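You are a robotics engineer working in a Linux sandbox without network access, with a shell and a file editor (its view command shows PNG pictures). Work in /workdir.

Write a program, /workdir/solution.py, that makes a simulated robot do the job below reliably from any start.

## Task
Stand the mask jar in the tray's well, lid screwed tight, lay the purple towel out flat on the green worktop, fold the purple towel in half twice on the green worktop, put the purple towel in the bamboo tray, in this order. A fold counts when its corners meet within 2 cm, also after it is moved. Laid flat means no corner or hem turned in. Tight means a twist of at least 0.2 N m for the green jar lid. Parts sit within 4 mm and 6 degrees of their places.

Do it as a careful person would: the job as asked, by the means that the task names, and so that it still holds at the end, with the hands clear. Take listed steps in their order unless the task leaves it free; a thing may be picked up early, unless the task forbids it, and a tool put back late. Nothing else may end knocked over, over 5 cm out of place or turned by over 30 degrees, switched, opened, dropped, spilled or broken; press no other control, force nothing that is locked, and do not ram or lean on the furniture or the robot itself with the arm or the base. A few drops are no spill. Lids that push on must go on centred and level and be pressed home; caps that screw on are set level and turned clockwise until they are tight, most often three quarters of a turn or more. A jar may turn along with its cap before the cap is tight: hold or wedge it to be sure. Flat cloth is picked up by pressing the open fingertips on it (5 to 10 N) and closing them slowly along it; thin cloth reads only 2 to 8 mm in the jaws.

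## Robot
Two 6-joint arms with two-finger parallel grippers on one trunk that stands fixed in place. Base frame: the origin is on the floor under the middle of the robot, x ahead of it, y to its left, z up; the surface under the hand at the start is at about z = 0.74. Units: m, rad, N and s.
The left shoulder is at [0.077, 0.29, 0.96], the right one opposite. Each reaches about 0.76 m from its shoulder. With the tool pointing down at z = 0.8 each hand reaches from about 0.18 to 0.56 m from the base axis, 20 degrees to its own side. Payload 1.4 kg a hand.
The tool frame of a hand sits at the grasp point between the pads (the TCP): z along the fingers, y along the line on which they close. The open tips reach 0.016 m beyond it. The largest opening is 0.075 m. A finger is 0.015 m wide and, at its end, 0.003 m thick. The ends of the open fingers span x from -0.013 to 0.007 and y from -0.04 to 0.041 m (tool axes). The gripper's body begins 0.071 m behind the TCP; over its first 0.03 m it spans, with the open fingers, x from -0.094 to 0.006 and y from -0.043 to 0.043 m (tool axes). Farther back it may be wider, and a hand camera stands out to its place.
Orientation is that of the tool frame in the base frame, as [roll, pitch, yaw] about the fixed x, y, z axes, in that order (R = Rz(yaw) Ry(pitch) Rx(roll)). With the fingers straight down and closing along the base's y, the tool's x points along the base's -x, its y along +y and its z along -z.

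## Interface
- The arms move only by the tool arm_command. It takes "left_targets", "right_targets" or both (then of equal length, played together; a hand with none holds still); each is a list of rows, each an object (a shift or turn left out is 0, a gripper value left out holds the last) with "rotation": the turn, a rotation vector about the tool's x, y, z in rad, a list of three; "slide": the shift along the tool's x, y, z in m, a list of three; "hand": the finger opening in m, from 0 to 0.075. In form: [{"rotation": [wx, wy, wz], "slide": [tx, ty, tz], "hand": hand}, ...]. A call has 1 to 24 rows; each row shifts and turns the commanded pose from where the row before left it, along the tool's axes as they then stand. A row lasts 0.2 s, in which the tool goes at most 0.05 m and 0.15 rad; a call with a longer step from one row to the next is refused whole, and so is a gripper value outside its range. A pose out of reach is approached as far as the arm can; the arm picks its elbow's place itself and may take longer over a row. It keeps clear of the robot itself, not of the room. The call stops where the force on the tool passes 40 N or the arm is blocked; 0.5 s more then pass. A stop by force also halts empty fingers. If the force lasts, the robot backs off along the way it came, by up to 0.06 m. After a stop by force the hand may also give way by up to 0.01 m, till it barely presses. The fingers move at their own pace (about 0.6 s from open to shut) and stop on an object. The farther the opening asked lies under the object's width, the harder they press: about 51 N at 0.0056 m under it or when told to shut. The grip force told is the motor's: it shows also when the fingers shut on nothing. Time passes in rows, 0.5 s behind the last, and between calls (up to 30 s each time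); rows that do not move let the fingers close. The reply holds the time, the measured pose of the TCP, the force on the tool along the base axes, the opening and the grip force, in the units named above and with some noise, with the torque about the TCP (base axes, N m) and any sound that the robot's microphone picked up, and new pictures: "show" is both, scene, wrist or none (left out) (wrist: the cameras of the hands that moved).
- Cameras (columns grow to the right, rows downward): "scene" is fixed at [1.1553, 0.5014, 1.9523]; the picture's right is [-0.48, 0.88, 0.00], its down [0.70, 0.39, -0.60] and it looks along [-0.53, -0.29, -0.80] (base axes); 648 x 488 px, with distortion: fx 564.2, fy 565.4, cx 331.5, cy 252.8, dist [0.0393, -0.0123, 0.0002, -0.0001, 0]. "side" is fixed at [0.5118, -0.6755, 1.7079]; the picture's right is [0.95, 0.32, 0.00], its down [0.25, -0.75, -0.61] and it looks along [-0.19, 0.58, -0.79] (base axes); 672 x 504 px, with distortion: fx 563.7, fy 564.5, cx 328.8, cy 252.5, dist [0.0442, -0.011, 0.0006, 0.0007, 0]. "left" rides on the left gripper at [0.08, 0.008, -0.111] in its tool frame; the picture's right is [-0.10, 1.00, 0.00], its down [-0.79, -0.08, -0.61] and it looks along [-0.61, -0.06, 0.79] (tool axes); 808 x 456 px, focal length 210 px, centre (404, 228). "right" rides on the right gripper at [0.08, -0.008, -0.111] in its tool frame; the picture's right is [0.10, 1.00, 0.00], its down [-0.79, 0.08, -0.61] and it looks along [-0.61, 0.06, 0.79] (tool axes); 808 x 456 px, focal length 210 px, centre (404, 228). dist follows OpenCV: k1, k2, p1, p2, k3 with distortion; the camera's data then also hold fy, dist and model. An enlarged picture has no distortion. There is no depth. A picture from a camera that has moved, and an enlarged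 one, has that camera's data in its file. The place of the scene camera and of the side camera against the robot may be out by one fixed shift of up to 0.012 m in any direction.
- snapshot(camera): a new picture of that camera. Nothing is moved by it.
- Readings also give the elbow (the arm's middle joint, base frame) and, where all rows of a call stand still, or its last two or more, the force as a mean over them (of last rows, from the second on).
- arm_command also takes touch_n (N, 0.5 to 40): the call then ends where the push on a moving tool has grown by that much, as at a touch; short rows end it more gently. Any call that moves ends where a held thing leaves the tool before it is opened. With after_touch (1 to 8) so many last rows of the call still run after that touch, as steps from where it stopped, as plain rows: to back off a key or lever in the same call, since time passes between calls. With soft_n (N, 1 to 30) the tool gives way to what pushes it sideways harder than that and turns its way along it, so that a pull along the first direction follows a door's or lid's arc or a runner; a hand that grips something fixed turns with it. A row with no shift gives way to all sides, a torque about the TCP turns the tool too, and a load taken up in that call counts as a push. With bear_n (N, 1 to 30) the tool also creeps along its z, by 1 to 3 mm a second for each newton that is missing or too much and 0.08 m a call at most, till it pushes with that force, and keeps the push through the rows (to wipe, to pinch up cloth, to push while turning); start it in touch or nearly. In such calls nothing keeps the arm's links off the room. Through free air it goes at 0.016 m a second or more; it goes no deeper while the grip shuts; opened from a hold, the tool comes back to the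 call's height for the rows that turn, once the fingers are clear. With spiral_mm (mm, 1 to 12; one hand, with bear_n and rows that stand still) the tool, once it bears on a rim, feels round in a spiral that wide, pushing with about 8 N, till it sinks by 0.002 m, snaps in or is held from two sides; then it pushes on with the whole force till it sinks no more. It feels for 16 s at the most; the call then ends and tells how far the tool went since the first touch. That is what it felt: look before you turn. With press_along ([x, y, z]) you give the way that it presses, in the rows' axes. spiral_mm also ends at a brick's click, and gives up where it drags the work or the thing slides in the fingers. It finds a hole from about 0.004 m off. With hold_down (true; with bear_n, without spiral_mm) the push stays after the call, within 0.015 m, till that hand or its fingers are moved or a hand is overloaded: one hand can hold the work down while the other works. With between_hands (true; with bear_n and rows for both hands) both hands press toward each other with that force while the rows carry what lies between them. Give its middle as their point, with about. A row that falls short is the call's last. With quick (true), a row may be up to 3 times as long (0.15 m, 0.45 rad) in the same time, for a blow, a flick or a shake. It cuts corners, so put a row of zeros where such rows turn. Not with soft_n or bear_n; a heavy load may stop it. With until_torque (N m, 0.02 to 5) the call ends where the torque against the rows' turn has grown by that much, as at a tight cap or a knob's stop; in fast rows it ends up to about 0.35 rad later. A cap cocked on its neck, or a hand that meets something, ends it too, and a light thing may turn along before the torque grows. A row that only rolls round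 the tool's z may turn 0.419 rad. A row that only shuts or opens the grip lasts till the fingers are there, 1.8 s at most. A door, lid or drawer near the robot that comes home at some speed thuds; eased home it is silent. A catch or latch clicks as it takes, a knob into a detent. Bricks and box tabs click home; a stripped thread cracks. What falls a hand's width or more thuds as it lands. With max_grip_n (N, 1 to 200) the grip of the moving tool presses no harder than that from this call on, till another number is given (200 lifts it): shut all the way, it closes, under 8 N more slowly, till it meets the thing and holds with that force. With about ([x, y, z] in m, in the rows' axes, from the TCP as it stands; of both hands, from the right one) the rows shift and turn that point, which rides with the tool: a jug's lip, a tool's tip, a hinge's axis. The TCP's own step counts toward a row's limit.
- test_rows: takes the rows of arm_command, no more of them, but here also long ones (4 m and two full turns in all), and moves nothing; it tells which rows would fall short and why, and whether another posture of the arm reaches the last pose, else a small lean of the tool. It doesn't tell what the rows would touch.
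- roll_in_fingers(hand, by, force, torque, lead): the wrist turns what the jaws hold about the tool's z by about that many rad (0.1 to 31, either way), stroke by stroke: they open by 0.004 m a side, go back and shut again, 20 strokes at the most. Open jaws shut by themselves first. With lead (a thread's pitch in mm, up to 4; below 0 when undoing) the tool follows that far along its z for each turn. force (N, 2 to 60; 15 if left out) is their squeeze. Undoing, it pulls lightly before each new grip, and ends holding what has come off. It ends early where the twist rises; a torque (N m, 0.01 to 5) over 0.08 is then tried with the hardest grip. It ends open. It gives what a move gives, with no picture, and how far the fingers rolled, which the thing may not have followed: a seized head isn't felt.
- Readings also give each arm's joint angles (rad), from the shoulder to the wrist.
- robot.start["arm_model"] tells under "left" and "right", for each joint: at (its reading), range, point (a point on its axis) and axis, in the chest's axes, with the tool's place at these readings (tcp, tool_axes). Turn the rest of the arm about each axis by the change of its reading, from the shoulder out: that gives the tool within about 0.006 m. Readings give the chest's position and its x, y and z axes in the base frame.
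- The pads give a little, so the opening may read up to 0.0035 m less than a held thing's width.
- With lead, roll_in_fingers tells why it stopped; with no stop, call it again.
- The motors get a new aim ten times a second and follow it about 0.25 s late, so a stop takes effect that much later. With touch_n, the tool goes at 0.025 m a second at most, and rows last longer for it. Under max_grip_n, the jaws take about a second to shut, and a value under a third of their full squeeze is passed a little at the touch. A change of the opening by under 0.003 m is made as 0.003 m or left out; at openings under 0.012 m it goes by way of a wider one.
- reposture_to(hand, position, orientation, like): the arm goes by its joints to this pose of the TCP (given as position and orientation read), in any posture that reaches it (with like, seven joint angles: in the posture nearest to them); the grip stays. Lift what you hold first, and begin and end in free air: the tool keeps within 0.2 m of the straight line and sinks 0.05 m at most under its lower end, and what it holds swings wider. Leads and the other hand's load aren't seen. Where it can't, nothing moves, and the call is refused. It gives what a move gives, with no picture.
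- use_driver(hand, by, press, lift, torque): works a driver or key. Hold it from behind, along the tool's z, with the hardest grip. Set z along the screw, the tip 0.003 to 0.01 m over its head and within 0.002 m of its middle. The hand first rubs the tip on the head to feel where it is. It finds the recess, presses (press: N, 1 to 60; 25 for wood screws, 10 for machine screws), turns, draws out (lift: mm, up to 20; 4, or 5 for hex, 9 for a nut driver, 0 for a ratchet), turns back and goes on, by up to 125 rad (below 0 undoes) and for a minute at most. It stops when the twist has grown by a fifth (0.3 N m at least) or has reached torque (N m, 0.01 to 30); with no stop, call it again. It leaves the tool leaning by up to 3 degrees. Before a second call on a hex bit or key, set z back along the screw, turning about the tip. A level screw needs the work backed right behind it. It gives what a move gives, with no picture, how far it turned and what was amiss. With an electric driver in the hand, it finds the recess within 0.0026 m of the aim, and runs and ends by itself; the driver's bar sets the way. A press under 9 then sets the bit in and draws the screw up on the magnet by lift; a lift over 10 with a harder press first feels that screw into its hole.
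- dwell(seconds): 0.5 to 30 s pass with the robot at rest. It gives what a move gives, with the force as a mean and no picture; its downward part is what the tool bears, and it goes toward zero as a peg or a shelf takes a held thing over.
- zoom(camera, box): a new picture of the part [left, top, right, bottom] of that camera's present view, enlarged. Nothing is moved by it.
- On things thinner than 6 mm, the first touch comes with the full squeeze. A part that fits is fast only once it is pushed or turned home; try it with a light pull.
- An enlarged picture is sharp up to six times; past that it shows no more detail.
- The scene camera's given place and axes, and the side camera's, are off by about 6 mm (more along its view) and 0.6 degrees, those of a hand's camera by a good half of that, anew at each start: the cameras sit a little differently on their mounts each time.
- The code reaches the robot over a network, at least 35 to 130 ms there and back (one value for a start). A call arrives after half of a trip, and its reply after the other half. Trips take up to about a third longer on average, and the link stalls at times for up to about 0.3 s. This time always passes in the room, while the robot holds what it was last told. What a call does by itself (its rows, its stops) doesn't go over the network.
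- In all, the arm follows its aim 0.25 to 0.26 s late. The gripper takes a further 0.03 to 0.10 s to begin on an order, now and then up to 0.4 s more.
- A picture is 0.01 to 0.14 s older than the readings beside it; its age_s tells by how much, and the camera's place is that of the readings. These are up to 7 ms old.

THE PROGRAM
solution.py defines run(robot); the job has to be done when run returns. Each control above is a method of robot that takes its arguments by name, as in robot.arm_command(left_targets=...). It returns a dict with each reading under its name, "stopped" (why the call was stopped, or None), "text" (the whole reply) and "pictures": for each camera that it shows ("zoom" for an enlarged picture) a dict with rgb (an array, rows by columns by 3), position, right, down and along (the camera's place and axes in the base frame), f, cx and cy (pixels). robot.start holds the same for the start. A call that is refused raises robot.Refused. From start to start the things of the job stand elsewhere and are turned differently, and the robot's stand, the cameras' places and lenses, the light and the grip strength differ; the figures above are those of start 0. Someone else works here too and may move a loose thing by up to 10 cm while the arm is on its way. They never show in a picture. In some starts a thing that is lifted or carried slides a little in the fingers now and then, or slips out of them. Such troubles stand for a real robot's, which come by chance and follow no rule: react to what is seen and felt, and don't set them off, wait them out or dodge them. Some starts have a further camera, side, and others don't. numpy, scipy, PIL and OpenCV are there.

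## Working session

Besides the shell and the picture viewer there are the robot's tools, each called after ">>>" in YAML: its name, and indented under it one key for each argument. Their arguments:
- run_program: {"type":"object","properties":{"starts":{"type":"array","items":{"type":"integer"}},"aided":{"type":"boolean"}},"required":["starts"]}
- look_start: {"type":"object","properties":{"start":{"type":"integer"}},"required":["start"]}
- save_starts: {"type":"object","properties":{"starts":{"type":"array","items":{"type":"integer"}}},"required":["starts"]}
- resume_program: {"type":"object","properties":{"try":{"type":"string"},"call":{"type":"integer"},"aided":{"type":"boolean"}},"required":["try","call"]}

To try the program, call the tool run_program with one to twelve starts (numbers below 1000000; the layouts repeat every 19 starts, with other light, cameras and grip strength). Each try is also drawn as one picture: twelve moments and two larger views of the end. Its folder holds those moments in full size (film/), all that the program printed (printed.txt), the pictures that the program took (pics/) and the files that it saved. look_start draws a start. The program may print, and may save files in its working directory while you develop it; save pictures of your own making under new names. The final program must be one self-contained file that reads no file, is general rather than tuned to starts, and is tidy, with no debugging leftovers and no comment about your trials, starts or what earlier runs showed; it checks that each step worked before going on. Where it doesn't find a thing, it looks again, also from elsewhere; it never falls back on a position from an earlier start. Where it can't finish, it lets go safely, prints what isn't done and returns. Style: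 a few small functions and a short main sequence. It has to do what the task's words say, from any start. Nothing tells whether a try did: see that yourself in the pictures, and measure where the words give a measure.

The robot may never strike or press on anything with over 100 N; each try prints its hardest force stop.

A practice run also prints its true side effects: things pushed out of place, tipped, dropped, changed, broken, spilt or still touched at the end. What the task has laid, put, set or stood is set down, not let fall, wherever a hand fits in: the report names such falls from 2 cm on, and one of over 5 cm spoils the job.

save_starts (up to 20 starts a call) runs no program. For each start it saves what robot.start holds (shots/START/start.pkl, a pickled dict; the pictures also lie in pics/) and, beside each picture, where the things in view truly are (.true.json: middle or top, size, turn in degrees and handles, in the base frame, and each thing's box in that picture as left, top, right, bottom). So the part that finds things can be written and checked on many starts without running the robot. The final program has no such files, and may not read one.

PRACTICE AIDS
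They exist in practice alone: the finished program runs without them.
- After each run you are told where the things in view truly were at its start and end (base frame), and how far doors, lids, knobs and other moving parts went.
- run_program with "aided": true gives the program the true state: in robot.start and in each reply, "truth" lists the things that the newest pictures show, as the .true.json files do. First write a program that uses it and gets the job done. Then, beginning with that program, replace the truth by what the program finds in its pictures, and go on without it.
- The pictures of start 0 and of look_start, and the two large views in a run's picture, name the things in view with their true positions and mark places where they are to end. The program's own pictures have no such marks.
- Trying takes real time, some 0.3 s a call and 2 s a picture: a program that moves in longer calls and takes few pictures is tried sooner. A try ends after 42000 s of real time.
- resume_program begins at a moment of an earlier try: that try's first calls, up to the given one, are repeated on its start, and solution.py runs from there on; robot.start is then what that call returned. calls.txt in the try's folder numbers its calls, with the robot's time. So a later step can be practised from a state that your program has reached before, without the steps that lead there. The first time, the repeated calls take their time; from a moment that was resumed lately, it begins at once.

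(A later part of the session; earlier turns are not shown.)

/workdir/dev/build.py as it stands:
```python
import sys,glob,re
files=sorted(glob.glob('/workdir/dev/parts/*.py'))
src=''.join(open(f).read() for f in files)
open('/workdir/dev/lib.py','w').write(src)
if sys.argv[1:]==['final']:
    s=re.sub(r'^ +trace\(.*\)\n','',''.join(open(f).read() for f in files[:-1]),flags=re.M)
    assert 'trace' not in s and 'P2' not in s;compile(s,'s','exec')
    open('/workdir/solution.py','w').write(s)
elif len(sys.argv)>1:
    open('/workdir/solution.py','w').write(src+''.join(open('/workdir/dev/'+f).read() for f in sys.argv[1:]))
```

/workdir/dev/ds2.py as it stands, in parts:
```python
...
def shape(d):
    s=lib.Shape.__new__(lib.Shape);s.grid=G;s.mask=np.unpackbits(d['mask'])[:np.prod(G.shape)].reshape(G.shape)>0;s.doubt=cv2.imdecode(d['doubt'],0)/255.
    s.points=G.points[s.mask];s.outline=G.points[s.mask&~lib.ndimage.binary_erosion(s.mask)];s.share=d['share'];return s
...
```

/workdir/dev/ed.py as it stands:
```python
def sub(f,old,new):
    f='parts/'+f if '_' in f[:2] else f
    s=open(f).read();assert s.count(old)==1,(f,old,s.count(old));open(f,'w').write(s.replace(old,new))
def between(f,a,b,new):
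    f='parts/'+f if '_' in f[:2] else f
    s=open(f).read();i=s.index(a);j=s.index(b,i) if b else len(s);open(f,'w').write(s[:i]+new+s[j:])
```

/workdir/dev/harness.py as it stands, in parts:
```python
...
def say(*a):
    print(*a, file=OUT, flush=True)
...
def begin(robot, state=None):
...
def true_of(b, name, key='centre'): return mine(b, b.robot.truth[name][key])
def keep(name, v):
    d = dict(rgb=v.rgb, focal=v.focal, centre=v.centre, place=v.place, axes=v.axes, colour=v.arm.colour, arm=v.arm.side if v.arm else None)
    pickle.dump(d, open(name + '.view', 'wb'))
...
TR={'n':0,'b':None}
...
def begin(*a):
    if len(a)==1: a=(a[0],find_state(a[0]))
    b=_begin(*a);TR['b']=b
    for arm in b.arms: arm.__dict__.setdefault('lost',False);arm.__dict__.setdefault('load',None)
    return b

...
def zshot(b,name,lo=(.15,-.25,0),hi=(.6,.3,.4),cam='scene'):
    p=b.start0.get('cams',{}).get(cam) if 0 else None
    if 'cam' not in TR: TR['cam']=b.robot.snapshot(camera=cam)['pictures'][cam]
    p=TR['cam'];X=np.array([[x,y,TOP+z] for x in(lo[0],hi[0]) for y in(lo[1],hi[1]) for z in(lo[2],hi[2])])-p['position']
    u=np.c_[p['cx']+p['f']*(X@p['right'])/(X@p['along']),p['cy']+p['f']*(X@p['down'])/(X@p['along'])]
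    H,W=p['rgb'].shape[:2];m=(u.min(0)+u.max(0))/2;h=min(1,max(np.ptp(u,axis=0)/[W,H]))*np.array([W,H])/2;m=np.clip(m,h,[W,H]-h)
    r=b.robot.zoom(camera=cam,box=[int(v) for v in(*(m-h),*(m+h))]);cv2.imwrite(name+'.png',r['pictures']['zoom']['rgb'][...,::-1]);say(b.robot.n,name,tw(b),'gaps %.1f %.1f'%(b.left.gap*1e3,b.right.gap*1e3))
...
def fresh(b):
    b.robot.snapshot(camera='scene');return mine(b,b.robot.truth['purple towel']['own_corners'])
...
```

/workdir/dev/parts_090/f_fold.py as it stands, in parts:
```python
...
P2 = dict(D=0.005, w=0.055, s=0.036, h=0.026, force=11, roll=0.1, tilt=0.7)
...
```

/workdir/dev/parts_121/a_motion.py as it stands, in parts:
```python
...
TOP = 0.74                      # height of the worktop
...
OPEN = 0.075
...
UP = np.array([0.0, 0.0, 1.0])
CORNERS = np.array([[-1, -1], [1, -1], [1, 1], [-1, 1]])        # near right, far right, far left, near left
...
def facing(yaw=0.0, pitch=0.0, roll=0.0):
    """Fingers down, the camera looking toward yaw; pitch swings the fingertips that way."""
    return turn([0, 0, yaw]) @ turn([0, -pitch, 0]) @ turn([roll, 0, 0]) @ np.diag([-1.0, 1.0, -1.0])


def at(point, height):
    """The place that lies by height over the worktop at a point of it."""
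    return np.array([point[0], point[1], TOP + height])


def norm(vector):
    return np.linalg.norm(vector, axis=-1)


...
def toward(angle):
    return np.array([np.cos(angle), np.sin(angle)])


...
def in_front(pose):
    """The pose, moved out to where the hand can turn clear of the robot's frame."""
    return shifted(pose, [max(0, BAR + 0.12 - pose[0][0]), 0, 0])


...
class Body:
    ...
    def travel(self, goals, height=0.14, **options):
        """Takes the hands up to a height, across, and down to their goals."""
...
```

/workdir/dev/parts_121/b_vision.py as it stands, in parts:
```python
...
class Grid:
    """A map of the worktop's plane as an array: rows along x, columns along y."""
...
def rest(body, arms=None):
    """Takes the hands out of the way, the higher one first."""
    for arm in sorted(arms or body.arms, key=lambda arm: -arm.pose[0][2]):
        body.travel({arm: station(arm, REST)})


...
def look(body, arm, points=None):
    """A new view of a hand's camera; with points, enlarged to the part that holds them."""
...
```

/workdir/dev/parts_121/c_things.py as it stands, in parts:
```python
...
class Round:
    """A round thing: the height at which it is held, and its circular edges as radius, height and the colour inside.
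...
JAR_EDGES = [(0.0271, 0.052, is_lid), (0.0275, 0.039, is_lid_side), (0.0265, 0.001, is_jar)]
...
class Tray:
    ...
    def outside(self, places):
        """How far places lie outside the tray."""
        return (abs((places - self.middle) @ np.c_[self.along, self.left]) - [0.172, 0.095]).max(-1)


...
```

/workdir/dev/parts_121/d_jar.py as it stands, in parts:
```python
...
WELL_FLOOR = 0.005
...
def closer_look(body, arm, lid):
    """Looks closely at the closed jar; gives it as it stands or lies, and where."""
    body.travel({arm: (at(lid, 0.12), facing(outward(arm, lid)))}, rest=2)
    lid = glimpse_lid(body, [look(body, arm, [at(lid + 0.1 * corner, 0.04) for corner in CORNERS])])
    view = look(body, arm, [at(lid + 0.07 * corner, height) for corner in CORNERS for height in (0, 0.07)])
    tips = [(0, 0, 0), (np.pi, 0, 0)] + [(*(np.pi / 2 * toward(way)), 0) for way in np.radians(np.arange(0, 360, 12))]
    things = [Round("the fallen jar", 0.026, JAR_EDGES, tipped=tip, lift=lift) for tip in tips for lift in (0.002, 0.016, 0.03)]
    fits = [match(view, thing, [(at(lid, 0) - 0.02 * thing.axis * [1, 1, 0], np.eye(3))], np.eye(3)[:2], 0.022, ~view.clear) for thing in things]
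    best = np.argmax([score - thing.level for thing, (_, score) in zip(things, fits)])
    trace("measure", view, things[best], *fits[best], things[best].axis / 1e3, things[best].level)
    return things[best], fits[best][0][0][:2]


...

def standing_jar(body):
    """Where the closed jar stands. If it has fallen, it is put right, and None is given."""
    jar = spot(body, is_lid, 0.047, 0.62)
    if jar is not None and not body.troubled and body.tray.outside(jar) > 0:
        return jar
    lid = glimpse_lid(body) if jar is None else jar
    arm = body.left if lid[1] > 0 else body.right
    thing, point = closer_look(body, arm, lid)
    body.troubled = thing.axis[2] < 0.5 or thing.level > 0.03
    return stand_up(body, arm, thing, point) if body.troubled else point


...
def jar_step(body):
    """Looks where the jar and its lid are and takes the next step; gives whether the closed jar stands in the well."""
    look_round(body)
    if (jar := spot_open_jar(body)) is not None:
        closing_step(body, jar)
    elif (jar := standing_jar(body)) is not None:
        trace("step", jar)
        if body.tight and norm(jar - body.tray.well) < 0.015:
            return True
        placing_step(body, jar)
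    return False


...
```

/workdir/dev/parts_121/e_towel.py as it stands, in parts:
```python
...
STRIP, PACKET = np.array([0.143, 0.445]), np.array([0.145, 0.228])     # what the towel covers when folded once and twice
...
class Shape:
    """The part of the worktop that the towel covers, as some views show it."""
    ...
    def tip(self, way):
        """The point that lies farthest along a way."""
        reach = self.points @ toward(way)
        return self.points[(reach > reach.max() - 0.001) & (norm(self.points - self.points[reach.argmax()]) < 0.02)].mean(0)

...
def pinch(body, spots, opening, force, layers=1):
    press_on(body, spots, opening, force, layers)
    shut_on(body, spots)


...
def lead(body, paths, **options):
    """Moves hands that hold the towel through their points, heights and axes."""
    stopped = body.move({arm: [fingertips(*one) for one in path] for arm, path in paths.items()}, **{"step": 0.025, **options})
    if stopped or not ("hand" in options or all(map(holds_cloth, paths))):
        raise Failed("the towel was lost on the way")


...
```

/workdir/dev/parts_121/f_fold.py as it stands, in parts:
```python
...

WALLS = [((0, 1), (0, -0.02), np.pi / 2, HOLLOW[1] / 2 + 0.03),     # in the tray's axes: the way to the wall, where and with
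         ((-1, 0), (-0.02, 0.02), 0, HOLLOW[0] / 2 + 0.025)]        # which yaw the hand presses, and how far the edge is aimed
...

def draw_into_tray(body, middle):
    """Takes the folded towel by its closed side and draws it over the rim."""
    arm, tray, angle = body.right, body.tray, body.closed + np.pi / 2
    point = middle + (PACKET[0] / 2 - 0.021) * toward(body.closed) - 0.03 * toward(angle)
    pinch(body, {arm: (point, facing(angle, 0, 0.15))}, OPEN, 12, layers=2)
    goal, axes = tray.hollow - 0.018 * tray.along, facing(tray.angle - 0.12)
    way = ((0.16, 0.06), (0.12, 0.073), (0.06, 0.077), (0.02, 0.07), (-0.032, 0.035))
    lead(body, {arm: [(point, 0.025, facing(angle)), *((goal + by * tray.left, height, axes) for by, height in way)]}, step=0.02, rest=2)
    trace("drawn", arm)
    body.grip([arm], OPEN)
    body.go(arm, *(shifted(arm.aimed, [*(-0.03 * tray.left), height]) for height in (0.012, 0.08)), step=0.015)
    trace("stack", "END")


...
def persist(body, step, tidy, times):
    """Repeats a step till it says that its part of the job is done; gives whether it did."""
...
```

```bash
cd /workdir/dev; cat > e_.py <<'EOF'
from ed import *
between("f_fold.py","def draw_into_tray","    trace(\"drawn\"",'''def draw_into_tray(body, middle):
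    """Takes the folded towel by its closed side and draws it over the rim. The fingers slant along the trailing cloth,
    so that its layers don't shift on one another."""
    arm, tray, angle = body.right, body.tray, body.closed + np.pi / 2
    point = middle + (PACKET[0] / 2 - 0.021) * toward(body.closed) - 0.015 * toward(angle)
    pinch(body, {arm: (point, facing(angle, 0, 0.15))}, OPEN, 12, layers=2)
    way = [(tray.hollow - 0.003 * tray.along + by * tray.left, height, facing(tray.angle - 0.05, 0, roll)) for by, height, roll in DRAWING]
    lead(body, {arm: [(point, 0.025, facing(angle, 0, 0.5)), *way]}, step=0.02, rest=2)
''')
sub("f_fold.py","WALLS = [",'''DRAWING = [(0.16, 0.055, 0.9), (0.12, 0.065, 1.0), (0.06, 0.07, 1.0), (0.02, 0.068, 0.9),
           (-0.032, 0.035, 0.7)]            # the hand's way into the tray: how far left of its middle, how high, how far rolled
WALLS = [''')
sub("d_jar.py",'''    things = [Round("the fallen jar", 0.026, JAR_EDGES, tipped=tip, lift=lift) for tip in tips for lift in (0.002, 0.016, 0.03)]''',
'''    lifts = np.array([0.002, 0.016, 0.03]) + WELL_FLOOR * (body.tray.outside(lid) < 0)
    things = [Round("the fallen jar", 0.026, JAR_EDGES, tipped=tip, lift=lift) for tip in tips for lift in lifts]''')
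sub("d_jar.py",'''def standing_jar(body):''','''def at_well(body, jar):
    return norm(jar - body.tray.well) < 0.025


def standing_jar(body):''')
sub("d_jar.py","not body.troubled and body.tray.outside(jar) > 0:","not body.troubled and (body.tray.outside(jar) > 0 or at_well(body, jar)):")
sub("d_jar.py","thing.level > 0.03\n","thing.level > 0.038\n")
sub("d_jar.py","if body.tight and norm(jar - body.tray.well) < 0.015:","if body.tight and at_well(body, jar):")
sub("d_jar.py",'trace("step", jar)','trace("step", jar, jar - body.tray.well)')
EOF
python3 e_.py
cat > exp82.py <<'EOF'
Q=dict(mode='all')
def lay(b,tag):
    c=fresh(b)[TR['ord']];say(b.robot.n,'LAY',tag,np.round((c-TOP*UP)*1e3).astype(int).tolist());return c
def tray_at(b): return np.round(true_of(b,'bamboo tray')[:2]*1e3)
_t9=trace
def trace(tag,*a):
    b=TR['b']
    if tag in('creases','creases2'): pass
    elif tag=='crease': say(b.robot.n,tag,np.array(a)*1e3)
    elif tag=='crease2': say(b.robot.n,tag,np.r_[a[0],a[1]]*1e3,a[2])
    elif tag=='FLAT': say(b.robot.n,'PARAMS',b.foldings,P2);d=fresh(b)[:,:2];TR['ord']=[np.argmax(d@k) for k in([1,1],[-1,1],[-1,-1],[1,-1])]
    elif (tag,*a[:1])==('pairs','FOLD1'): lay(b,'F1')
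    elif tag=='stack' and a[0]=='END': lay(b,'IN')
    elif tag=='stack' and a[0]=='SHOVED': lay(b,'SH%d'%b.squarings)
    elif tag in('pairs','stack'): pass
    elif tag=='four':
        n=b.robot.n
        for k,v in enumerate(a[0][::-1]): keep(f'f2_{n-2+k}',v)
        T=lay(b,'F2');pickle.dump((a[1],T),open(f'f2_{n}.true','wb'));e=(a[2]-T[:,:2])*1e3
        say(n,'four',a[3],np.round(e-np.nanmedian(e,0)).tolist())
    else: _t9(tag,*a)
def tray_views(b):
    t=b.tray;shape=Shape(b,b.views,.015);corner=shape.tip(t.angle+2.36);n=b.robot.n;arm=b.right
    for k,(off,h,yaw,pitch) in enumerate([((.08,0),.2,0,0),((.08,0),.1,0,0),((.03,.07),.1,np.pi/2,0)]):
        try:
            b.travel({arm:in_front((at(corner+off@np.array([t.along,t.left]),h),facing(t.angle+yaw,pitch)))},hand=OPEN,rest=2)
            v=look(b,arm,[at(corner+.05*c,.022) for c in CORNERS]);cv2.imwrite(f'k{n}_{k}.png',v.rgb[::-1,::-1,::-1]);keep(f'k{n}_{k}',v)
            s=Shape(b,[v],.022,Grid(corner-.05,corner+.05,.0006));say(n,'stair',k,np.round((s.tip(t.angle+np.pi-.35)-s.tip(t.angle+np.pi/2+.25))*1e3),'cam',np.round((v.place-at(corner,0))*1e3))
        except Failed as e: say('view failed',k,e)
    pickle.dump((t.__dict__,corner,fresh(b)[TR['ord']]),open(f'k{n}.true','wb'))
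def run(robot):
    import traceback
    t=time.time();b=begin(robot)
    try:
        if not b.tight:
            say('JAR DONE',persist(b,jar_step,put_back,16))
            th,p=closer_look(b,b.right,b.tray.well);say('CLOSER',th.level,th.axis,(p-b.tray.well)*1e3,'true-well',(true_of(b,'mask jar')[:2]-b.tray.well)*1e3);rest(b)
        for i in range(2):
            done=persist(b,towel_step,lay_down,40);say(b.robot.n,'TOWEL DONE',done,b.foldings,b.squarings)
            if not done: break
            lay(b,'SQ');tray_views(b);rest(b)
            zshot(b,f'e{b.robot.n}',(*(b.tray.middle-[.18,.1]),0),(*(b.tray.middle+[.18,.1]),.05))
            b.folds=0;b.foldings=1;b.tried=[(0,0)]
            if b.robot.n>450: break
    except Exception: say(traceback.format_exc())
    say('wall',time.time()-t,b.reply['t'])
EOF
python3 build.py harness.py exp82.py; python3 lint.py; cat lay2.py
```

```text
unused globals ['tray_at', 'grab', 'Q', 'crease_grip', 'fold1', 'tr', 'flip1', 'rect_of', 'pattern', 'scoop_pose', 'run', 'os', 'into_tray', 'flip2', 'pinch0']
unused attrs {'watch'}
send UNDEFINED {'refusal'}
calibrate long 61
first_fold long 29
persist UNDEFINED {'mishap'}
trace unused {'things'}
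unused __getattr__
unused pinch0
unused fold1
unused rect_of
rect_of unused {'b'}
unused scoop_pose
scoop_pose unused {'arm'}
unused crease_grip
unused pattern
unused flip2
unused grab
unused flip1
unused into_tray
into_tray unused {'L'}
find_state UNDEFINED {'glob'}
unused tr
trace UNDEFINED {'e'}
trace UNDEFINED {'e'}
unused tray_at
tray_views UNDEFINED {'e'}
run unused {'i'}
run UNDEFINED {'traceback'}
2220 lines; >130: 47 max 323 functions 244
from lay import *
f=lambda v:'(%3d,%3d)'%tuple(v[:2])
for c in parse(sys.argv[1]):
    if 'SQ' in c:
        print(c['d'][9:],c['n'],end=' ')
        for k in('F2','IN','SQ','SQ2'):
            if k not in c: continue
            p=c[k];d=p[1:]-p[0]
            if k=='F2': d=np.c_[-d[:,1],d[:,0]]
            print('|',*map(f,d),'%2d'%spread(p),end=' ')
        print()
```

>>> run_program:
  starts: [305,307,301,308,311,312,313,314,315,316]
  aided: true

```text
start 305: the program ran to its end; ended at 1073 s after 632 calls; force stops 0; side effects: none; picture: runs/130_start305/film.png
truly, at the start (base frame, m): mask jar middle [0.62, 0.358, 0.764], turned 161.0 degrees; green jar lid middle [0.433, 0.34, 0.747], turned 95.0 degrees; purple towel middle [0.547, 0.082, 0.763], its own corners [[0.455, 0.028, 0.743], [0.62, -0.02, 0.743], [0.675, 0.13, 0.743], [0.455, 0.035, 0.776]], 27% lying open; green worktop top [0.585, 0.038, 0.74], turned -90.0 degrees; tray top [0.451, -0.298, 0.745], turned -90.0 degrees; compact lid middle [0.455, 0.62, 0.814], turned to -0.0 degrees (shut 0.0, open 115.0); blush compact middle [0.455, 0.62, 0.805], turned -90.0 degrees; tester wipe middle [0.554, 0.567, 0.804], its own corners [[0.523, 0.6, 0.803], [0.525, 0.54, 0.803], [0.585, 0.534, 0.803], [0.583, 0.594,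 0.803]], 100% lying open; stray mascara middle [0.545, 0.68, 0.86], turned 0.0 degrees; bamboo tray middle [0.487, -0.298, 0.753], turned -90.0 degrees; tester brush middle [0.488, 0.737, 0.808], turned 86.0 degrees; tester brush middle [0.488, 0.777, 0.808], turned 86.0 degrees
truly, at the end (base frame, m): mask jar middle [0.621, -0.294, 0.769], turned 48.0 degrees; green jar lid middle [0.621, -0.294, 0.791], turned 109.0 degrees; purple towel middle [0.435, -0.264, 0.758], its own corners [[0.324, -0.212, 0.757], [0.336, -0.205, 0.768], [0.333, -0.201, 0.748], [0.329, -0.206, 0.754]], 25% lying open; green worktop top [0.585, 0.038, 0.74], turned -90.0 degrees; tray top [0.45, -0.29, 0.745], turned -91.0 degrees; pink scent flask middle [0.425, -0.583, 0.774], turned -85.0 degrees; compact lid middle [0.455, 0.62, 0.814], turned to -0.0 degrees (shut 0.0, open 115.0); blush compact middle [0.455, 0.62, 0.805], turned -90.0 degrees; bamboo tray middle [0.487, -0.291, 0.753], turned -91.0 degrees; tester wipe middle [0.554, 0.567, 0.804], its own corners [[0.523, 0.6, 0.803], [0.525, 0.54, 0.803], [0.585, 0.534, 0.803], [0.583, 0.594, 0.803]], 100% lying open; purple scent flask middle [0.441, -0.653, 0.774], turned -87.0 degrees; stray mascara middle [0.545, 0.68, 0.86], turned 0.0 degrees; atomiser pump middle [0.575, -0.603, 0.782], turned -90.0 degrees; teal scent flask middle [0.433, -0.722, 0.774], turned -97.0 degrees; atomiser pump middle [0.575, -0.653, 0.782], turned -90.0 degrees; tester brush middle [0.488, 0.737, 0.808], turned 86.0 degrees
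truly, parts that move: compact lid turns from 0 (shut) to 115 (open) degrees: -0 at the start, -0 to -0 on the way, -0 at the end
Trying again: the jar isn't where it was seen
Trying again: the towel was lost on the way

start 307: the program ran to its end; ended at 1990 s after 1276 calls; force stops 0; side effects: none; picture: runs/130_start307/film.png
truly, at the start (base frame, m): mask jar middle [0.559, 0.282, 0.764], turned 117.0 degrees; green jar lid middle [0.297, 0.427, 0.747], turned 39.0 degrees; purple towel middle [0.525, 0.118, 0.764], its own corners [[0.438, 0.046, 0.743], [0.606, 0.015, 0.743], [0.593, 0.191, 0.762], [0.436, 0.079, 0.773]], 26% lying open; green worktop top [0.535, 0.038, 0.74], turned -90.0 degrees; tray top [0.401, -0.298, 0.745], turned -90.0 degrees; compact lid middle [0.405, 0.62, 0.814], turned to -0.0 degrees (shut 0.0, open 115.0); blush compact middle [0.405, 0.62, 0.805], turned -90.0 degrees; tester wipe middle [0.504, 0.567, 0.804], its own corners [[0.473, 0.6, 0.803], [0.475, 0.54, 0.803], [0.535, 0.534, 0.803], [0.533, 0.594, 0.803]], 100% lying open; stray mascara middle [0.495, 0.68, 0.86], turned 0.0 degrees; tester brush middle [0.438, 0.737, 0.808], turned 86.0 degrees; bamboo tray middle [0.437, -0.298, 0.753], turned -90.0 degrees; tester brush middle [0.438, 0.777, 0.808], turned 86.0 degrees
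truly, at the end (base frame, m): mask jar middle [0.569, -0.297, 0.769], turned -1.0 degrees; green jar lid middle [0.569, -0.297, 0.791], turned 42.0 degrees; purple towel middle [0.375, -0.273, 0.758], its own corners [[0.272, -0.211, 0.752], [0.287, -0.21, 0.748], [0.277, -0.213, 0.769], [0.272, -0.215, 0.758]], 26% lying open; green worktop top [0.535, 0.038, 0.74], turned -90.0 degrees; tray top [0.4, -0.298, 0.745], turned -90.0 degrees; pink scent flask middle [0.375, -0.583, 0.774], turned -85.0 degrees; compact lid middle [0.405, 0.62, 0.814], turned to -0.0 degrees (shut 0.0, open 115.0); blush compact middle [0.405, 0.62, 0.805], turned -90.0 degrees; bamboo tray middle [0.436, -0.298, 0.753], turned -90.0 degrees; tester wipe middle [0.504, 0.567, 0.804], its own corners [[0.473, 0.6, 0.803], [0.475, 0.54, 0.803], [0.535, 0.534, 0.803], [0.533, 0.594, 0.803]], 100% lying open; purple scent flask middle [0.391, -0.653, 0.774], turned -87.0 degrees; stray mascara middle [0.495, 0.68, 0.86], turned 0.0 degrees; atomiser pump middle [0.525, -0.603, 0.782], turned -90.0 degrees; teal scent flask middle [0.383, -0.722, 0.774], turned -97.0 degrees; atomiser pump middle [0.525, -0.653, 0.782], turned -90.0 degrees; tester brush middle [0.438, 0.737, 0.808], turned 86.0 degrees
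truly, parts that move: compact lid turns from 0 (shut) to 115 (open) degrees: -0 at the start, -0 to -0 on the way, -0 at the end
Trying again: a hand was stopped on its way
Trying again: the fingers missed the towel
Trying again: the fingers missed the towel
The corners don't meet closely enough: the towel is folded anew.
The corners don't meet closely enough: the towel is folded anew.
Trying again: the fingers missed the towel
The corners don't meet closely enough: the towel is folded anew.

start 301: the program ran to its end; ended at 1030 s after 596 calls; force stops 0; side effects: none; picture: runs/130_start301/film.png
truly, at the start (base frame, m): mask jar middle [0.365, 0.344, 0.764], turned -161.0 degrees; green jar lid middle [0.238, 0.479, 0.747], turned -127.0 degrees; purple towel middle [0.407, 0.213, 0.765], its own corners [[0.326, 0.16, 0.743], [0.48, 0.102, 0.743], [0.52, 0.29, 0.743], [0.307, 0.196, 0.777]], 27% lying open; green worktop top [0.435, 0.088, 0.74], turned -90.0 degrees; tray top [0.301, -0.248, 0.745], turned -90.0 degrees; bamboo tray middle [0.337, -0.248, 0.753], turned -90.0 degrees; tester wipe middle [0.404, 0.617, 0.804], its own corners [[0.373, 0.65, 0.803], [0.375, 0.59, 0.803], [0.435, 0.584, 0.803], [0.433, 0.644, 0.803]], 100% lying open
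truly, at the end (base frame, m): mask jar middle [0.47, -0.249, 0.769], turned 50.0 degrees; green jar lid middle [0.47, -0.249, 0.791], turned -133.0 degrees; purple towel middle [0.276, -0.229, 0.758], its own corners [[0.172, -0.173, 0.756], [0.188, -0.163, 0.765], [0.178, -0.172, 0.777], [0.172, -0.17, 0.763]], 25% lying open; green worktop top [0.435, 0.088, 0.74], turned -90.0 degrees; tray top [0.3, -0.25, 0.745], turned -90.0 degrees; pink scent flask middle [0.275, -0.533, 0.774], turned -85.0 degrees; atomiser pump middle [0.425, -0.553, 0.782], turned -90.0 degrees; purple scent flask middle [0.291, -0.603, 0.774], turned -87.0 degrees; bamboo tray middle [0.337, -0.25, 0.753], turned -90.0 degrees; atomiser pump middle [0.425, -0.603, 0.782], turned -90.0 degrees; tester wipe middle [0.404, 0.617, 0.804], its own corners [[0.373, 0.65, 0.803], [0.375, 0.59, 0.803], [0.435, 0.584, 0.803], [0.433, 0.644, 0.803]], 100% lying open; compact lid middle [0.305, 0.67, 0.814], turned to -0.0 degrees (shut 0.0, open 115.0); pump holder middle [0.425, -0.603, 0.769], turned -90.0 degrees; blush compact middle [0.305, 0.67, 0.805], turned -90.0 degrees; atomiser pump middle [0.425, -0.653, 0.782], turned -90.0 degrees; teal scent flask middle [0.283, -0.672, 0.774], turned -97.0 degrees
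truly, parts that move: compact lid turns from 0 (shut) to 115 (open) degrees: -0 at the start, -0 to -0 on the way, -0 at the end; shaker cup turns from 0 (shut) to 360 (open) degrees: -0 at the start, -0 to -0 on the way, -0 at the end
Trying again: the towel was lost on the way

start 308: the program ran to its end; ended at 1095 s after 653 calls; force stops 0; side effects: none; picture: runs/130_start308/film.png
truly, at the start (base frame, m): mask jar middle [0.332, 0.252, 0.764], turned -62.0 degrees; green jar lid middle [0.66, 0.279, 0.747], turned 65.0 degrees; purple towel middle [0.562, 0.068, 0.763], its own corners [[0.467, 0.021, 0.743], [0.619, -0.05, 0.743], [0.712, 0.092, 0.749], [0.469, 0.046, 0.769]], 28% lying open; green worktop top [0.535, -0.012, 0.74], turned -90.0 degrees; tray top [0.401, -0.348, 0.745], turned -90.0 degrees; compact lid middle [0.405, 0.57, 0.814], turned to -0.0 degrees (shut 0.0, open 115.0); blush compact middle [0.405, 0.57, 0.805], turned -90.0 degrees; tester wipe middle [0.504, 0.517, 0.804], its own corners [[0.473, 0.55, 0.803], [0.475, 0.49, 0.803], [0.535, 0.484, 0.803], [0.533, 0.544, 0.803]], 100% lying open; stray mascara middle [0.495, 0.63, 0.86], turned 0.0 degrees; tester brush middle [0.438, 0.687, 0.808], turned 86.0 degrees; bamboo tray middle [0.437, -0.348, 0.753], turned -90.0 degrees; tester brush middle [0.438, 0.727, 0.808], turned 86.0 degrees; glass cloth middle [0.638, 0.588, 0.803], its own corners [[0.559, 0.66, 0.804], [0.567, 0.512, 0.803], [0.714, 0.517, 0.803], [0.706, 0.665, 0.803]], 100% lying open
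truly, at the end (base frame, m): mask jar middle [0.57, -0.349, 0.769], turned 120.0 degrees; green jar lid middle [0.57, -0.349, 0.791], turned 72.0 degrees; purple towel middle [0.379, -0.328, 0.758], its own corners [[0.278, -0.269, 0.771], [0.272, -0.273, 0.764], [0.275, -0.271, 0.757], [0.29, -0.263, 0.756]], 26% lying open; green worktop top [0.535, -0.012, 0.74], turned -90.0 degrees; tray top [0.4, -0.35, 0.745], turned -90.0 degrees; compact lid middle [0.405, 0.57, 0.814], turned to -0.0 degrees (shut 0.0, open 115.0); blush compact middle [0.405, 0.57, 0.805], turned -90.0 degrees; bamboo tray middle [0.437, -0.35, 0.753], turned -90.0 degrees; tester wipe middle [0.504, 0.517, 0.804], its own corners [[0.473, 0.55, 0.803], [0.475, 0.49, 0.803], [0.535, 0.484, 0.803], [0.533, 0.544, 0.803]], 100% lying open; pink scent flask middle [0.375, -0.633, 0.774], turned -85.0 degrees; stray mascara middle [0.495, 0.63, 0.86], turned 0.0 degrees; tester brush middle [0.438, 0.687, 0.808], turned 86.0 degrees; purple scent flask middle [0.391, -0.703, 0.774], turned -87.0 degrees; atomiser pump middle [0.525, -0.653, 0.782], turned -90.0 degrees; tester brush middle [0.438, 0.727, 0.808], turned 86.0 degrees; atomiser pump middle [0.525, -0.703, 0.782], turned -90.0 degrees
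truly, parts that move: compact lid turns from 0 (shut) to 115 (open) degrees: -0 at the start, -0 to -0 on the way, -0 at the end; shaker cup turns from 0 (shut) to 360 (open) degrees: -0 at the start, -0 to -0 on the way, -0 at the end
Trying again: the lid isn't where it was seen
Trying again: the towel was not found

start 311: the program ran to its end; ended at 1771 s after 1001 calls; force stops 0; side effects: none; picture: runs/130_start311/film.png
truly, at the start (base frame, m): mask jar middle [0.315, 0.23, 0.764], turned 95.0 degrees; green jar lid middle [0.519, 0.296, 0.747], turned -33.0 degrees; purple towel middle [0.552, 0.049, 0.764], its own corners [[0.462, 0.003, 0.743], [0.617, -0.064, 0.743], [0.69, 0.079, 0.754], [0.458, 0.025, 0.762]], 26% lying open; green worktop top [0.535, -0.012, 0.74], turned -90.0 degrees; tray top [0.401, -0.348, 0.745], turned -90.0 degrees; compact lid middle [0.405, 0.57, 0.814], turned to -0.0 degrees (shut 0.0, open 115.0); blush compact middle [0.405, 0.57, 0.805], turned -90.0 degrees; tester wipe middle [0.504, 0.517, 0.804], its own corners [[0.473, 0.55, 0.803], [0.475, 0.49, 0.803], [0.535, 0.484, 0.803], [0.533, 0.544, 0.803]], 100% lying open; stray mascara middle [0.495, 0.63, 0.86], turned 0.0 degrees; tester brush middle [0.438, 0.687, 0.808], turned 86.0 degrees; tester brush middle [0.438, 0.727, 0.808], turned 86.0 degrees; bamboo tray middle [0.437, -0.348, 0.753], turned -90.0 degrees; glass cloth middle [0.638, 0.588, 0.803], its own corners [[0.559, 0.66, 0.804], [0.567, 0.512, 0.803], [0.714, 0.517, 0.803], [0.706, 0.665, 0.803]], 100% lying open
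truly, at the end (base frame, m): mask jar middle [0.57, -0.35, 0.769], turned -44.0 degrees; green jar lid middle [0.57, -0.35, 0.791], turned -62.0 degrees; purple towel middle [0.378, -0.329, 0.758], its own corners [[0.274, -0.271, 0.758], [0.29, -0.265, 0.765], [0.285, -0.274, 0.774], [0.273, -0.271, 0.766]], 25% lying open; green worktop top [0.535, -0.012, 0.74], turned -90.0 degrees; tray top [0.401, -0.351, 0.745], turned -90.0 degrees; compact lid middle [0.405, 0.57, 0.814], turned to -0.0 degrees (shut 0.0, open 115.0); blush compact middle [0.405, 0.57, 0.805], turned -90.0 degrees; bamboo tray middle [0.437, -0.351, 0.753], turned -90.0 degrees; tester wipe middle [0.504, 0.517, 0.804], its own corners [[0.473, 0.55, 0.803], [0.475, 0.49, 0.803], [0.535, 0.484, 0.803], [0.533, 0.544, 0.803]], 100% lying open; pink scent flask middle [0.375, -0.633, 0.774], turned -85.0 degrees; stray mascara middle [0.495, 0.63, 0.86], turned 0.0 degrees; tester brush middle [0.438, 0.687, 0.808], turned 86.0 degrees; purple scent flask middle [0.391, -0.703, 0.774], turned -87.0 degrees; atomiser pump middle [0.525, -0.653, 0.782], turned -90.0 degrees; tester brush middle [0.438, 0.727, 0.808], turned 86.0 degrees; atomiser pump middle [0.525, -0.703, 0.782], turned -90.0 degrees
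truly, parts that move: compact lid turns from 0 (shut) to 115 (open) degrees: -0 at the start, -0 to -0 on the way, -0 at the end
Trying again: the right hand can't reach [0.3 0.2 0.8]
The corners don't meet closely enough: the towel is folded anew.
The fold is not true: the towel is spread out again.

start 312: the program ran to its end; ended at 1237 s after 687 calls; force stops 0; side effects: fa towel on the floor; picture: runs/130_start312/film.png
truly, at the start (base frame, m): mask jar middle [0.354, 0.429, 0.764], turned 153.0 degrees; green jar lid middle [0.437, 0.304, 0.747], turned 157.0 degrees; purple towel middle [0.411, 0.114, 0.766], its own corners [[0.325, 0.094, 0.743], [0.444, -0.008, 0.743], [0.517, 0.142, 0.748], [0.324, 0.095, 0.792]], 24% lying open; green worktop top [0.485, 0.038, 0.74], turned -90.0 degrees; tray top [0.351, -0.298, 0.745], turned -90.0 degrees; bamboo tray middle [0.387, -0.298, 0.753], turned -90.0 degrees; tester wipe middle [0.454, 0.567, 0.804], its own corners [[0.423, 0.6, 0.803], [0.425, 0.54, 0.803], [0.485, 0.534, 0.803], [0.483, 0.594, 0.803]], 100% lying open; compact lid middle [0.355, 0.62, 0.814], turned to -0.0 degrees (shut 0.0, open 115.0); blush compact middle [0.355, 0.62, 0.805], turned -90.0 degrees
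truly, at the end (base frame, m): mask jar middle [0.522, -0.3, 0.769], turned 32.0 degrees; green jar lid middle [0.522, -0.3, 0.79], turned 163.0 degrees; purple towel middle [0.168, 0.133, 0.052], its own corners [[0.162, 0.255, 0.003], [0.187, 0.192, 0.066], [0.162, -0.016, 0.051], [0.196, 0.195, 0.003]], 22% lying open; green worktop top [0.485, 0.038, 0.74], turned -90.0 degrees; tray top [0.351, -0.304, 0.745], turned -89.0 degrees; compact lid middle [0.355, 0.62, 0.814], turned to -0.0 degrees (shut 0.0, open 115.0); pink scent flask middle [0.325, -0.583, 0.774], turned -85.0 degrees; blush compact middle [0.355, 0.62, 0.805], turned -90.0 degrees; bamboo tray middle [0.388, -0.303, 0.753], turned -89.0 degrees; tester wipe middle [0.454, 0.567, 0.804], its own corners [[0.423, 0.6, 0.803], [0.425, 0.54, 0.803], [0.485, 0.534, 0.803], [0.483, 0.594, 0.803]], 100% lying open; purple scent flask middle [0.341, -0.653, 0.774], turned -87.0 degrees; atomiser pump middle [0.475, -0.603, 0.782], turned -90.0 degrees; stray mascara middle [0.445, 0.68, 0.86], turned 0.0 degrees; atomiser pump middle [0.475, -0.653, 0.782], turned -90.0 degrees; pump holder middle [0.475, -0.653, 0.769], turned -90.0 degrees; teal scent flask middle [0.333, -0.722, 0.774], turned -97.0 degrees
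truly, parts that move: compact lid turns from 0 (shut) to 115 (open) degrees: -0 at the start, -0 to -0 on the way, -0 at the end
The corners don't meet closely enough: the towel is folded anew.
Trying again: a hand was stopped over the towel
Trying again: no way was found to reach the towel
Trying again: the towel was not found
Trying again: the towel was not found
Trying again: the towel was not found
Trying again: the towel was not found
Trying again: the towel was not found
Trying again: the towel was not found
Trying again: the towel was not found
Trying again: the towel was not found
Trying again: the towel was not found
Trying again: the towel was not found
Trying again: the towel was not found
Trying again: the towel was not found
Trying again: the towel was not found
Trying again: the towel was not found
Trying again: the towel was not found
Trying again: the towel was not found
Trying again: the towel was not found
Trying again: the towel was not found
Trying again: the towel was not found
Trying again: the towel was not found
Trying again: the towel was not found
Trying again: the towel was not found
Trying again: the towel was not found
Trying again: the towel was not found
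Trying again: the towel was not found
Trying again: the towel was not found
Trying again: the towel was not found
Trying again: the towel was not found
Trying again: the towel was not found
Trying again: the towel was not found

start 313: the program ran to its end; ended at 774 s after 482 calls; force stops 0; side effects: none; picture: runs/130_start313/film.png
truly, at the start (base frame, m): mask jar middle [0.371, 0.307, 0.764], turned 146.0 degrees; green jar lid middle [0.294, 0.088, 0.747], turned -149.0 degrees; purple towel middle [0.428, 0.023, 0.763], its own corners [[0.337, -0.041, 0.743], [0.503, -0.078, 0.743], [0.504, 0.11, 0.756], [0.35, -0.041, 0.781]], 26% lying open; green worktop top [0.485, -0.062, 0.74], turned -90.0 degrees; tray top [0.351, -0.397, 0.745], turned -90.0 degrees; bamboo tray middle [0.387, -0.397, 0.753], turned -90.0 degrees
truly, at the end (base frame, m): mask jar middle [0.515, -0.398, 0.769], turned -32.0 degrees; green jar lid middle [0.515, -0.398, 0.791], turned -158.0 degrees; purple towel middle [0.319, -0.373, 0.76], its own corners [[0.217, -0.313, 0.757], [0.222, -0.311, 0.764], [0.228, -0.311, 0.748], [0.226, -0.311, 0.753]], 25% lying open; green worktop top [0.485, -0.062, 0.74], turned -90.0 degrees; tray top [0.345, -0.398, 0.745], turned -90.0 degrees; compact lid middle [0.355, 0.52, 0.814], turned to -0.0 degrees (shut 0.0, open 115.0); blush compact middle [0.355, 0.52, 0.805], turned -90.0 degrees; tester wipe middle [0.454, 0.467, 0.804], its own corners [[0.423, 0.5, 0.803], [0.425, 0.44, 0.803], [0.485, 0.434, 0.803], [0.483, 0.494, 0.803]], 100% lying open; bamboo tray middle [0.381, -0.398, 0.753], turned -90.0 degrees; stray mascara middle [0.445, 0.58, 0.86], turned 0.0 degrees; tester brush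 middle [0.388, 0.637, 0.808], turned 86.0 degrees; tester brush middle [0.388, 0.677, 0.808], turned 86.0 degrees; pink scent flask middle [0.325, -0.683, 0.774], turned -85.0 degrees; glass cloth middle [0.588, 0.538, 0.803], its own corners [[0.509, 0.61, 0.804], [0.517, 0.462, 0.803], [0.664, 0.467, 0.803], [0.656, 0.615, 0.803]], 100% lying open; atomiser pump middle [0.475, -0.703, 0.782], turned -90.0 degrees; purple scent flask middle [0.341, -0.753, 0.774], turned -87.0 degrees
truly, parts that move: compact lid turns from 0 (shut) to 115 (open) degrees: -0 at the start, -0 to -0 on the way, -0 at the end
Trying again: a hand was stopped on its way
Trying again: the closed jar did not go home

start 314: the program ran to its end; ended at 1665 s after 890 calls; force stops 0; side effects: none; picture: runs/130_start314/film.png
truly, at the start (base frame, m): mask jar middle [0.444, 0.243, 0.764], turned 123.0 degrees; green jar lid middle [0.353, 0.292, 0.747], turned 148.0 degrees; purple towel middle [0.441, 0.039, 0.766], its own corners [[0.352, 0.016, 0.743], [0.477, -0.083, 0.743], [0.558, 0.067, 0.755], [0.346, 0.032, 0.777]], 25% lying open; green worktop top [0.535, -0.012, 0.74], turned -90.0 degrees; tray top [0.401, -0.348, 0.745], turned -90.0 degrees; compact lid middle [0.405, 0.57, 0.814], turned to -0.0 degrees (shut 0.0, open 115.0); blush compact middle [0.405, 0.57, 0.805], turned -90.0 degrees; stray mascara middle [0.495, 0.63, 0.86], turned 0.0 degrees; tester wipe middle [0.504, 0.517, 0.804], its own corners [[0.473, 0.55, 0.803], [0.475, 0.49, 0.803], [0.535, 0.484, 0.803], [0.533, 0.544, 0.803]], 100% lying open; tester brush middle [0.438, 0.687, 0.808], turned 86.0 degrees; bamboo tray middle [0.437, -0.348, 0.753], turned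 -90.0 degrees; tester brush middle [0.438, 0.727, 0.808], turned 86.0 degrees; glass cloth middle [0.638, 0.588, 0.803], its own corners [[0.559, 0.66, 0.804], [0.567, 0.512, 0.803], [0.714, 0.517, 0.803], [0.706, 0.665, 0.803]], 100% lying open
truly, at the end (base frame, m): mask jar middle [0.572, -0.348, 0.769], turned 5.0 degrees; green jar lid middle [0.572, -0.348, 0.791], turned 154.0 degrees; purple towel middle [0.401, 0.044, 0.749], its own corners [[0.51, -0.15, 0.743], [0.301, -0.163, 0.749], [0.338, 0.271, 0.744], [0.517, 0.196, 0.743]], 57% lying open; green worktop top [0.535, -0.012, 0.74], turned -90.0 degrees; tray top [0.402, -0.348, 0.745], turned -90.0 degrees; compact lid middle [0.405, 0.57, 0.814], turned to -0.0 degrees (shut 0.0, open 115.0); blush compact middle [0.405, 0.57, 0.805], turned -90.0 degrees; bamboo tray middle [0.438, -0.348, 0.753], turned -90.0 degrees; tester wipe middle [0.504, 0.517, 0.804], its own corners [[0.473, 0.55, 0.803], [0.475, 0.49, 0.803], [0.535, 0.484, 0.803], [0.533, 0.544, 0.803]], 100% lying open; pink scent flask middle [0.375, -0.633, 0.774], turned -85.0 degrees; stray mascara middle [0.495, 0.63, 0.86], turned 0.0 degrees; tester brush middle [0.438, 0.687, 0.808], turned 86.0 degrees; purple scent flask middle [0.391, -0.703, 0.774], turned -87.0 degrees; atomiser pump middle [0.525, -0.653, 0.782], turned -90.0 degrees; tester brush middle [0.438, 0.727, 0.808], turned 86.0 degrees; atomiser pump middle [0.525, -0.703, 0.782], turned -90.0 degrees
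truly, parts that move: compact lid turns from 0 (shut) to 115 (open) degrees: -0 at the start, -0 to -0 on the way, -0 at the end
The corners don't meet closely enough: the towel is folded anew.
Trying again: the fingers missed the towel
Trying again: the fingers missed the towel
Trying again: the fingers missed the towel
Trying again: the fingers missed the towel
Trying again: the fingers missed the towel
Trying again: the fingers missed the towel
Trying again: the fingers missed the towel
Trying again: the fingers missed the towel
Trying again: the fingers missed the towel
Trying again: the fingers missed the towel
Trying again: the fingers missed the towel
Trying again: the fingers missed the towel
Trying again: the fingers missed the towel
Trying again: the fingers missed the towel
Trying again: the fingers missed the towel
Trying again: the fingers missed the towel
Trying again: the fingers missed the towel
Trying again: the fingers missed the towel
Trying again: the fingers missed the towel
Trying again: the fingers missed the towel
Trying again: the fingers missed the towel
Trying again: the fingers missed the towel
Trying again: the fingers missed the towel
Trying again: the fingers missed the towel
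Trying again: the fingers missed the towel
Trying again: the fingers missed the towel
Trying again: the fingers missed the towel
Trying again: the fingers missed the towel
Trying again: the fingers missed the towel
Trying again: the towel was lost on the way

start 315: the program ran to its end; ended at 1372 s after 761 calls; force stops 0; side effects: none; picture: runs/130_start315/film.png
truly, at the start (base frame, m): mask jar middle [0.498, 0.17, 0.764], turned 72.0 degrees; green jar lid middle [0.252, 0.165, 0.747], turned -137.0 degrees; purple towel middle [0.394, 0.081, 0.764], its own corners [[0.312, 0.024, 0.743], [0.472, -0.017, 0.743], [0.531, 0.095, 0.743], [0.301, 0.04, 0.759]], 26% lying open; green worktop top [0.435, -0.062, 0.74], turned -90.0 degrees; tray top [0.301, -0.397, 0.745], turned -90.0 degrees; compact lid middle [0.305, 0.52, 0.814], turned to -0.0 degrees (shut 0.0, open 115.0); blush compact middle [0.305, 0.52, 0.805], turned -90.0 degrees; stray mascara middle [0.395, 0.58, 0.86], turned 0.0 degrees; tester wipe middle [0.404, 0.467, 0.804], its own corners [[0.373, 0.5, 0.803], [0.375, 0.44, 0.803], [0.435, 0.434, 0.803], [0.433, 0.494, 0.803]], 100% lying open; bamboo tray middle [0.337, -0.397, 0.753], turned -90.0 degrees; tester brush middle [0.338, 0.637, 0.808], turned 86.0 degrees; tester brush middle [0.338, 0.677, 0.808], turned 86.0 degrees; glass cloth middle [0.538, 0.538, 0.803], its own corners [[0.459, 0.61, 0.804], [0.467, 0.462, 0.803], [0.614, 0.467, 0.803], [0.606, 0.615, 0.803]], 100% lying open
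truly, at the end (base frame, m): mask jar middle [0.469, -0.4, 0.769], turned -89.0 degrees; green jar lid middle [0.469, -0.4, 0.791], turned -93.0 degrees; purple towel middle [0.278, -0.382, 0.758], its own corners [[0.18, -0.333, 0.769], [0.171, -0.327, 0.763], [0.171, -0.324, 0.752], [0.181, -0.316, 0.748]], 25% lying open; green worktop top [0.435, -0.062, 0.74], turned -90.0 degrees; tray top [0.3, -0.402, 0.745], turned -89.0 degrees; compact lid middle [0.305, 0.52, 0.814], turned to -0.0 degrees (shut 0.0, open 115.0); blush compact middle [0.305, 0.52, 0.805], turned -90.0 degrees; tester wipe middle [0.404, 0.467, 0.804], its own corners [[0.373, 0.5, 0.803], [0.375, 0.44, 0.803], [0.435, 0.434, 0.803], [0.433, 0.494, 0.803]], 100% lying open; stray mascara middle [0.395, 0.58, 0.86], turned 0.0 degrees; bamboo tray middle [0.337, -0.402, 0.753], turned -89.0 degrees; tester brush middle [0.338, 0.637, 0.808], turned 86.0 degrees; tester brush middle [0.338, 0.677, 0.808], turned 86.0 degrees; glass cloth middle [0.538, 0.538, 0.803], its own corners [[0.459, 0.61, 0.804], [0.467, 0.462, 0.803], [0.614, 0.467, 0.803], [0.606, 0.615, 0.803]], 100% lying open; pink scent flask middle [0.275, -0.683, 0.774], turned -85.0 degrees; atomiser pump middle [0.425, -0.703, 0.782], turned -90.0 degrees; purple scent flask middle [0.291, -0.753, 0.774], turned -87.0 degrees
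truly, parts that move: compact lid turns from 0 (shut) to 115 (open) degrees: -0 at the start, -0 to -0 on the way, -0 at the end
The corners don't meet closely enough: the towel is folded anew.
Trying again: the towel was not found
The corners don't meet closely enough: the towel is folded anew.

start 316: the program ran to its end; ended at 1634 s after 1039 calls; force stops 0; side effects: none; picture: runs/130_start316/film.png
truly, at the start (base frame, m): mask jar middle [0.484, 0.354, 0.764], turned 58.0 degrees; green jar lid middle [0.19, 0.397, 0.747], turned -4.0 degrees; purple towel middle [0.372, 0.141, 0.764], its own corners [[0.296, 0.06, 0.743], [0.467, 0.053, 0.743], [0.499, 0.21, 0.747], [0.288, 0.091, 0.762]], 26% lying open; green worktop top [0.435, 0.038, 0.74], turned -90.0 degrees; tray top [0.301, -0.298, 0.745], turned -90.0 degrees; compact lid middle [0.305, 0.62, 0.814], turned to -0.0 degrees (shut 0.0, open 115.0); blush compact middle [0.305, 0.62, 0.805], turned -90.0 degrees; tester wipe middle [0.404, 0.567, 0.804], its own corners [[0.373, 0.6, 0.803], [0.375, 0.54, 0.803], [0.435, 0.534, 0.803], [0.433, 0.594, 0.803]], 100% lying open; stray mascara middle [0.395, 0.68, 0.86], turned 0.0 degrees; tester brush middle [0.338, 0.737, 0.808], turned 86.0 degrees; bamboo tray middle [0.337, -0.298, 0.753], turned -90.0 degrees; tester brush middle [0.338, 0.777, 0.808], turned 86.0 degrees; glass cloth middle [0.538, 0.638, 0.803], its own corners [[0.459, 0.71, 0.804], [0.467, 0.562, 0.803], [0.614, 0.567, 0.803], [0.606, 0.715, 0.803]], 100% lying open
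truly, at the end (base frame, m): mask jar middle [0.47, -0.298, 0.769], turned -45.0 degrees; green jar lid middle [0.47, -0.298, 0.79], turned -11.0 degrees; purple towel middle [0.404, 0.176, 0.743], its own corners [[0.55, 0.362, 0.743], [0.295, 0.399, 0.743], [0.228, 0.002, 0.743], [0.498, -0.061, 0.743]], 95% lying open; green worktop top [0.435, 0.038, 0.74], turned -90.0 degrees; tray top [0.301, -0.298, 0.745], turned -90.0 degrees; bamboo tray middle [0.337, -0.298, 0.753], turned -90.0 degrees; tester wipe middle [0.404, 0.567, 0.804], its own corners [[0.373, 0.6, 0.803], [0.375, 0.54, 0.803], [0.435, 0.534, 0.803], [0.433, 0.594, 0.803]], 100% lying open; compact lid middle [0.305, 0.62, 0.814], turned to -0.0 degrees (shut 0.0, open 115.0); blush compact middle [0.305, 0.62, 0.805], turned -90.0 degrees; pink scent flask middle [0.275, -0.583, 0.774], turned -85.0 degrees; atomiser pump middle [0.425, -0.603, 0.782], turned -90.0 degrees; stray mascara middle [0.395, 0.68, 0.86], turned 0.0 degrees; purple scent flask middle [0.291, -0.653, 0.774], turned -87.0 degrees; atomiser pump middle [0.425, -0.653, 0.782], turned -90.0 degrees; pump holder middle [0.425, -0.653, 0.769], turned -90.0 degrees; atomiser pump middle [0.425, -0.703, 0.782], turned -90.0 degrees
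truly, parts that move: compact lid turns from 0 (shut) to 115 (open) degrees: -0 at the start, -0 to -0 on the way, -0 at the end; shaker cup turns from 0 (shut) to 360 (open) degrees: -0 at the start, -0 to -0 on the way, -0 at the end
Trying again: a hand was stopped on its way
Trying again: a hand was stopped on its way
Trying again: a hand was stopped on its way
Trying again: a hand was stopped on its way
Trying again: a hand was stopped on its way
Trying again: a hand was stopped on its way
Trying again: a hand was stopped on its way
Trying again: a hand was stopped on its way
Trying again: a hand was stopped on its way
Trying again: a hand was stopped on its way
Trying again: a hand was stopped on its way
Trying again: a hand was stopped on its way
Trying again: a hand was stopped on its way
Trying again: a hand was stopped on its way
Trying again: a hand was stopped on its way
Trying again: a hand was stopped on its way
Trying again: a hand was stopped on its way
Trying again: a hand was stopped on its way
Trying again: a hand was stopped on its way
Trying again: a hand was stopped on its way
Trying again: a hand was stopped on its way
Trying again: a hand was stopped on its way
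Trying again: a hand was stopped on its way
The corners don't meet closely enough: the towel is folded anew.
The corners don't meet closely enough: the towel is folded anew.
The corners don't meet closely enough: the towel is folded anew.
The corners don't meet closely enough: the towel is folded anew.
```

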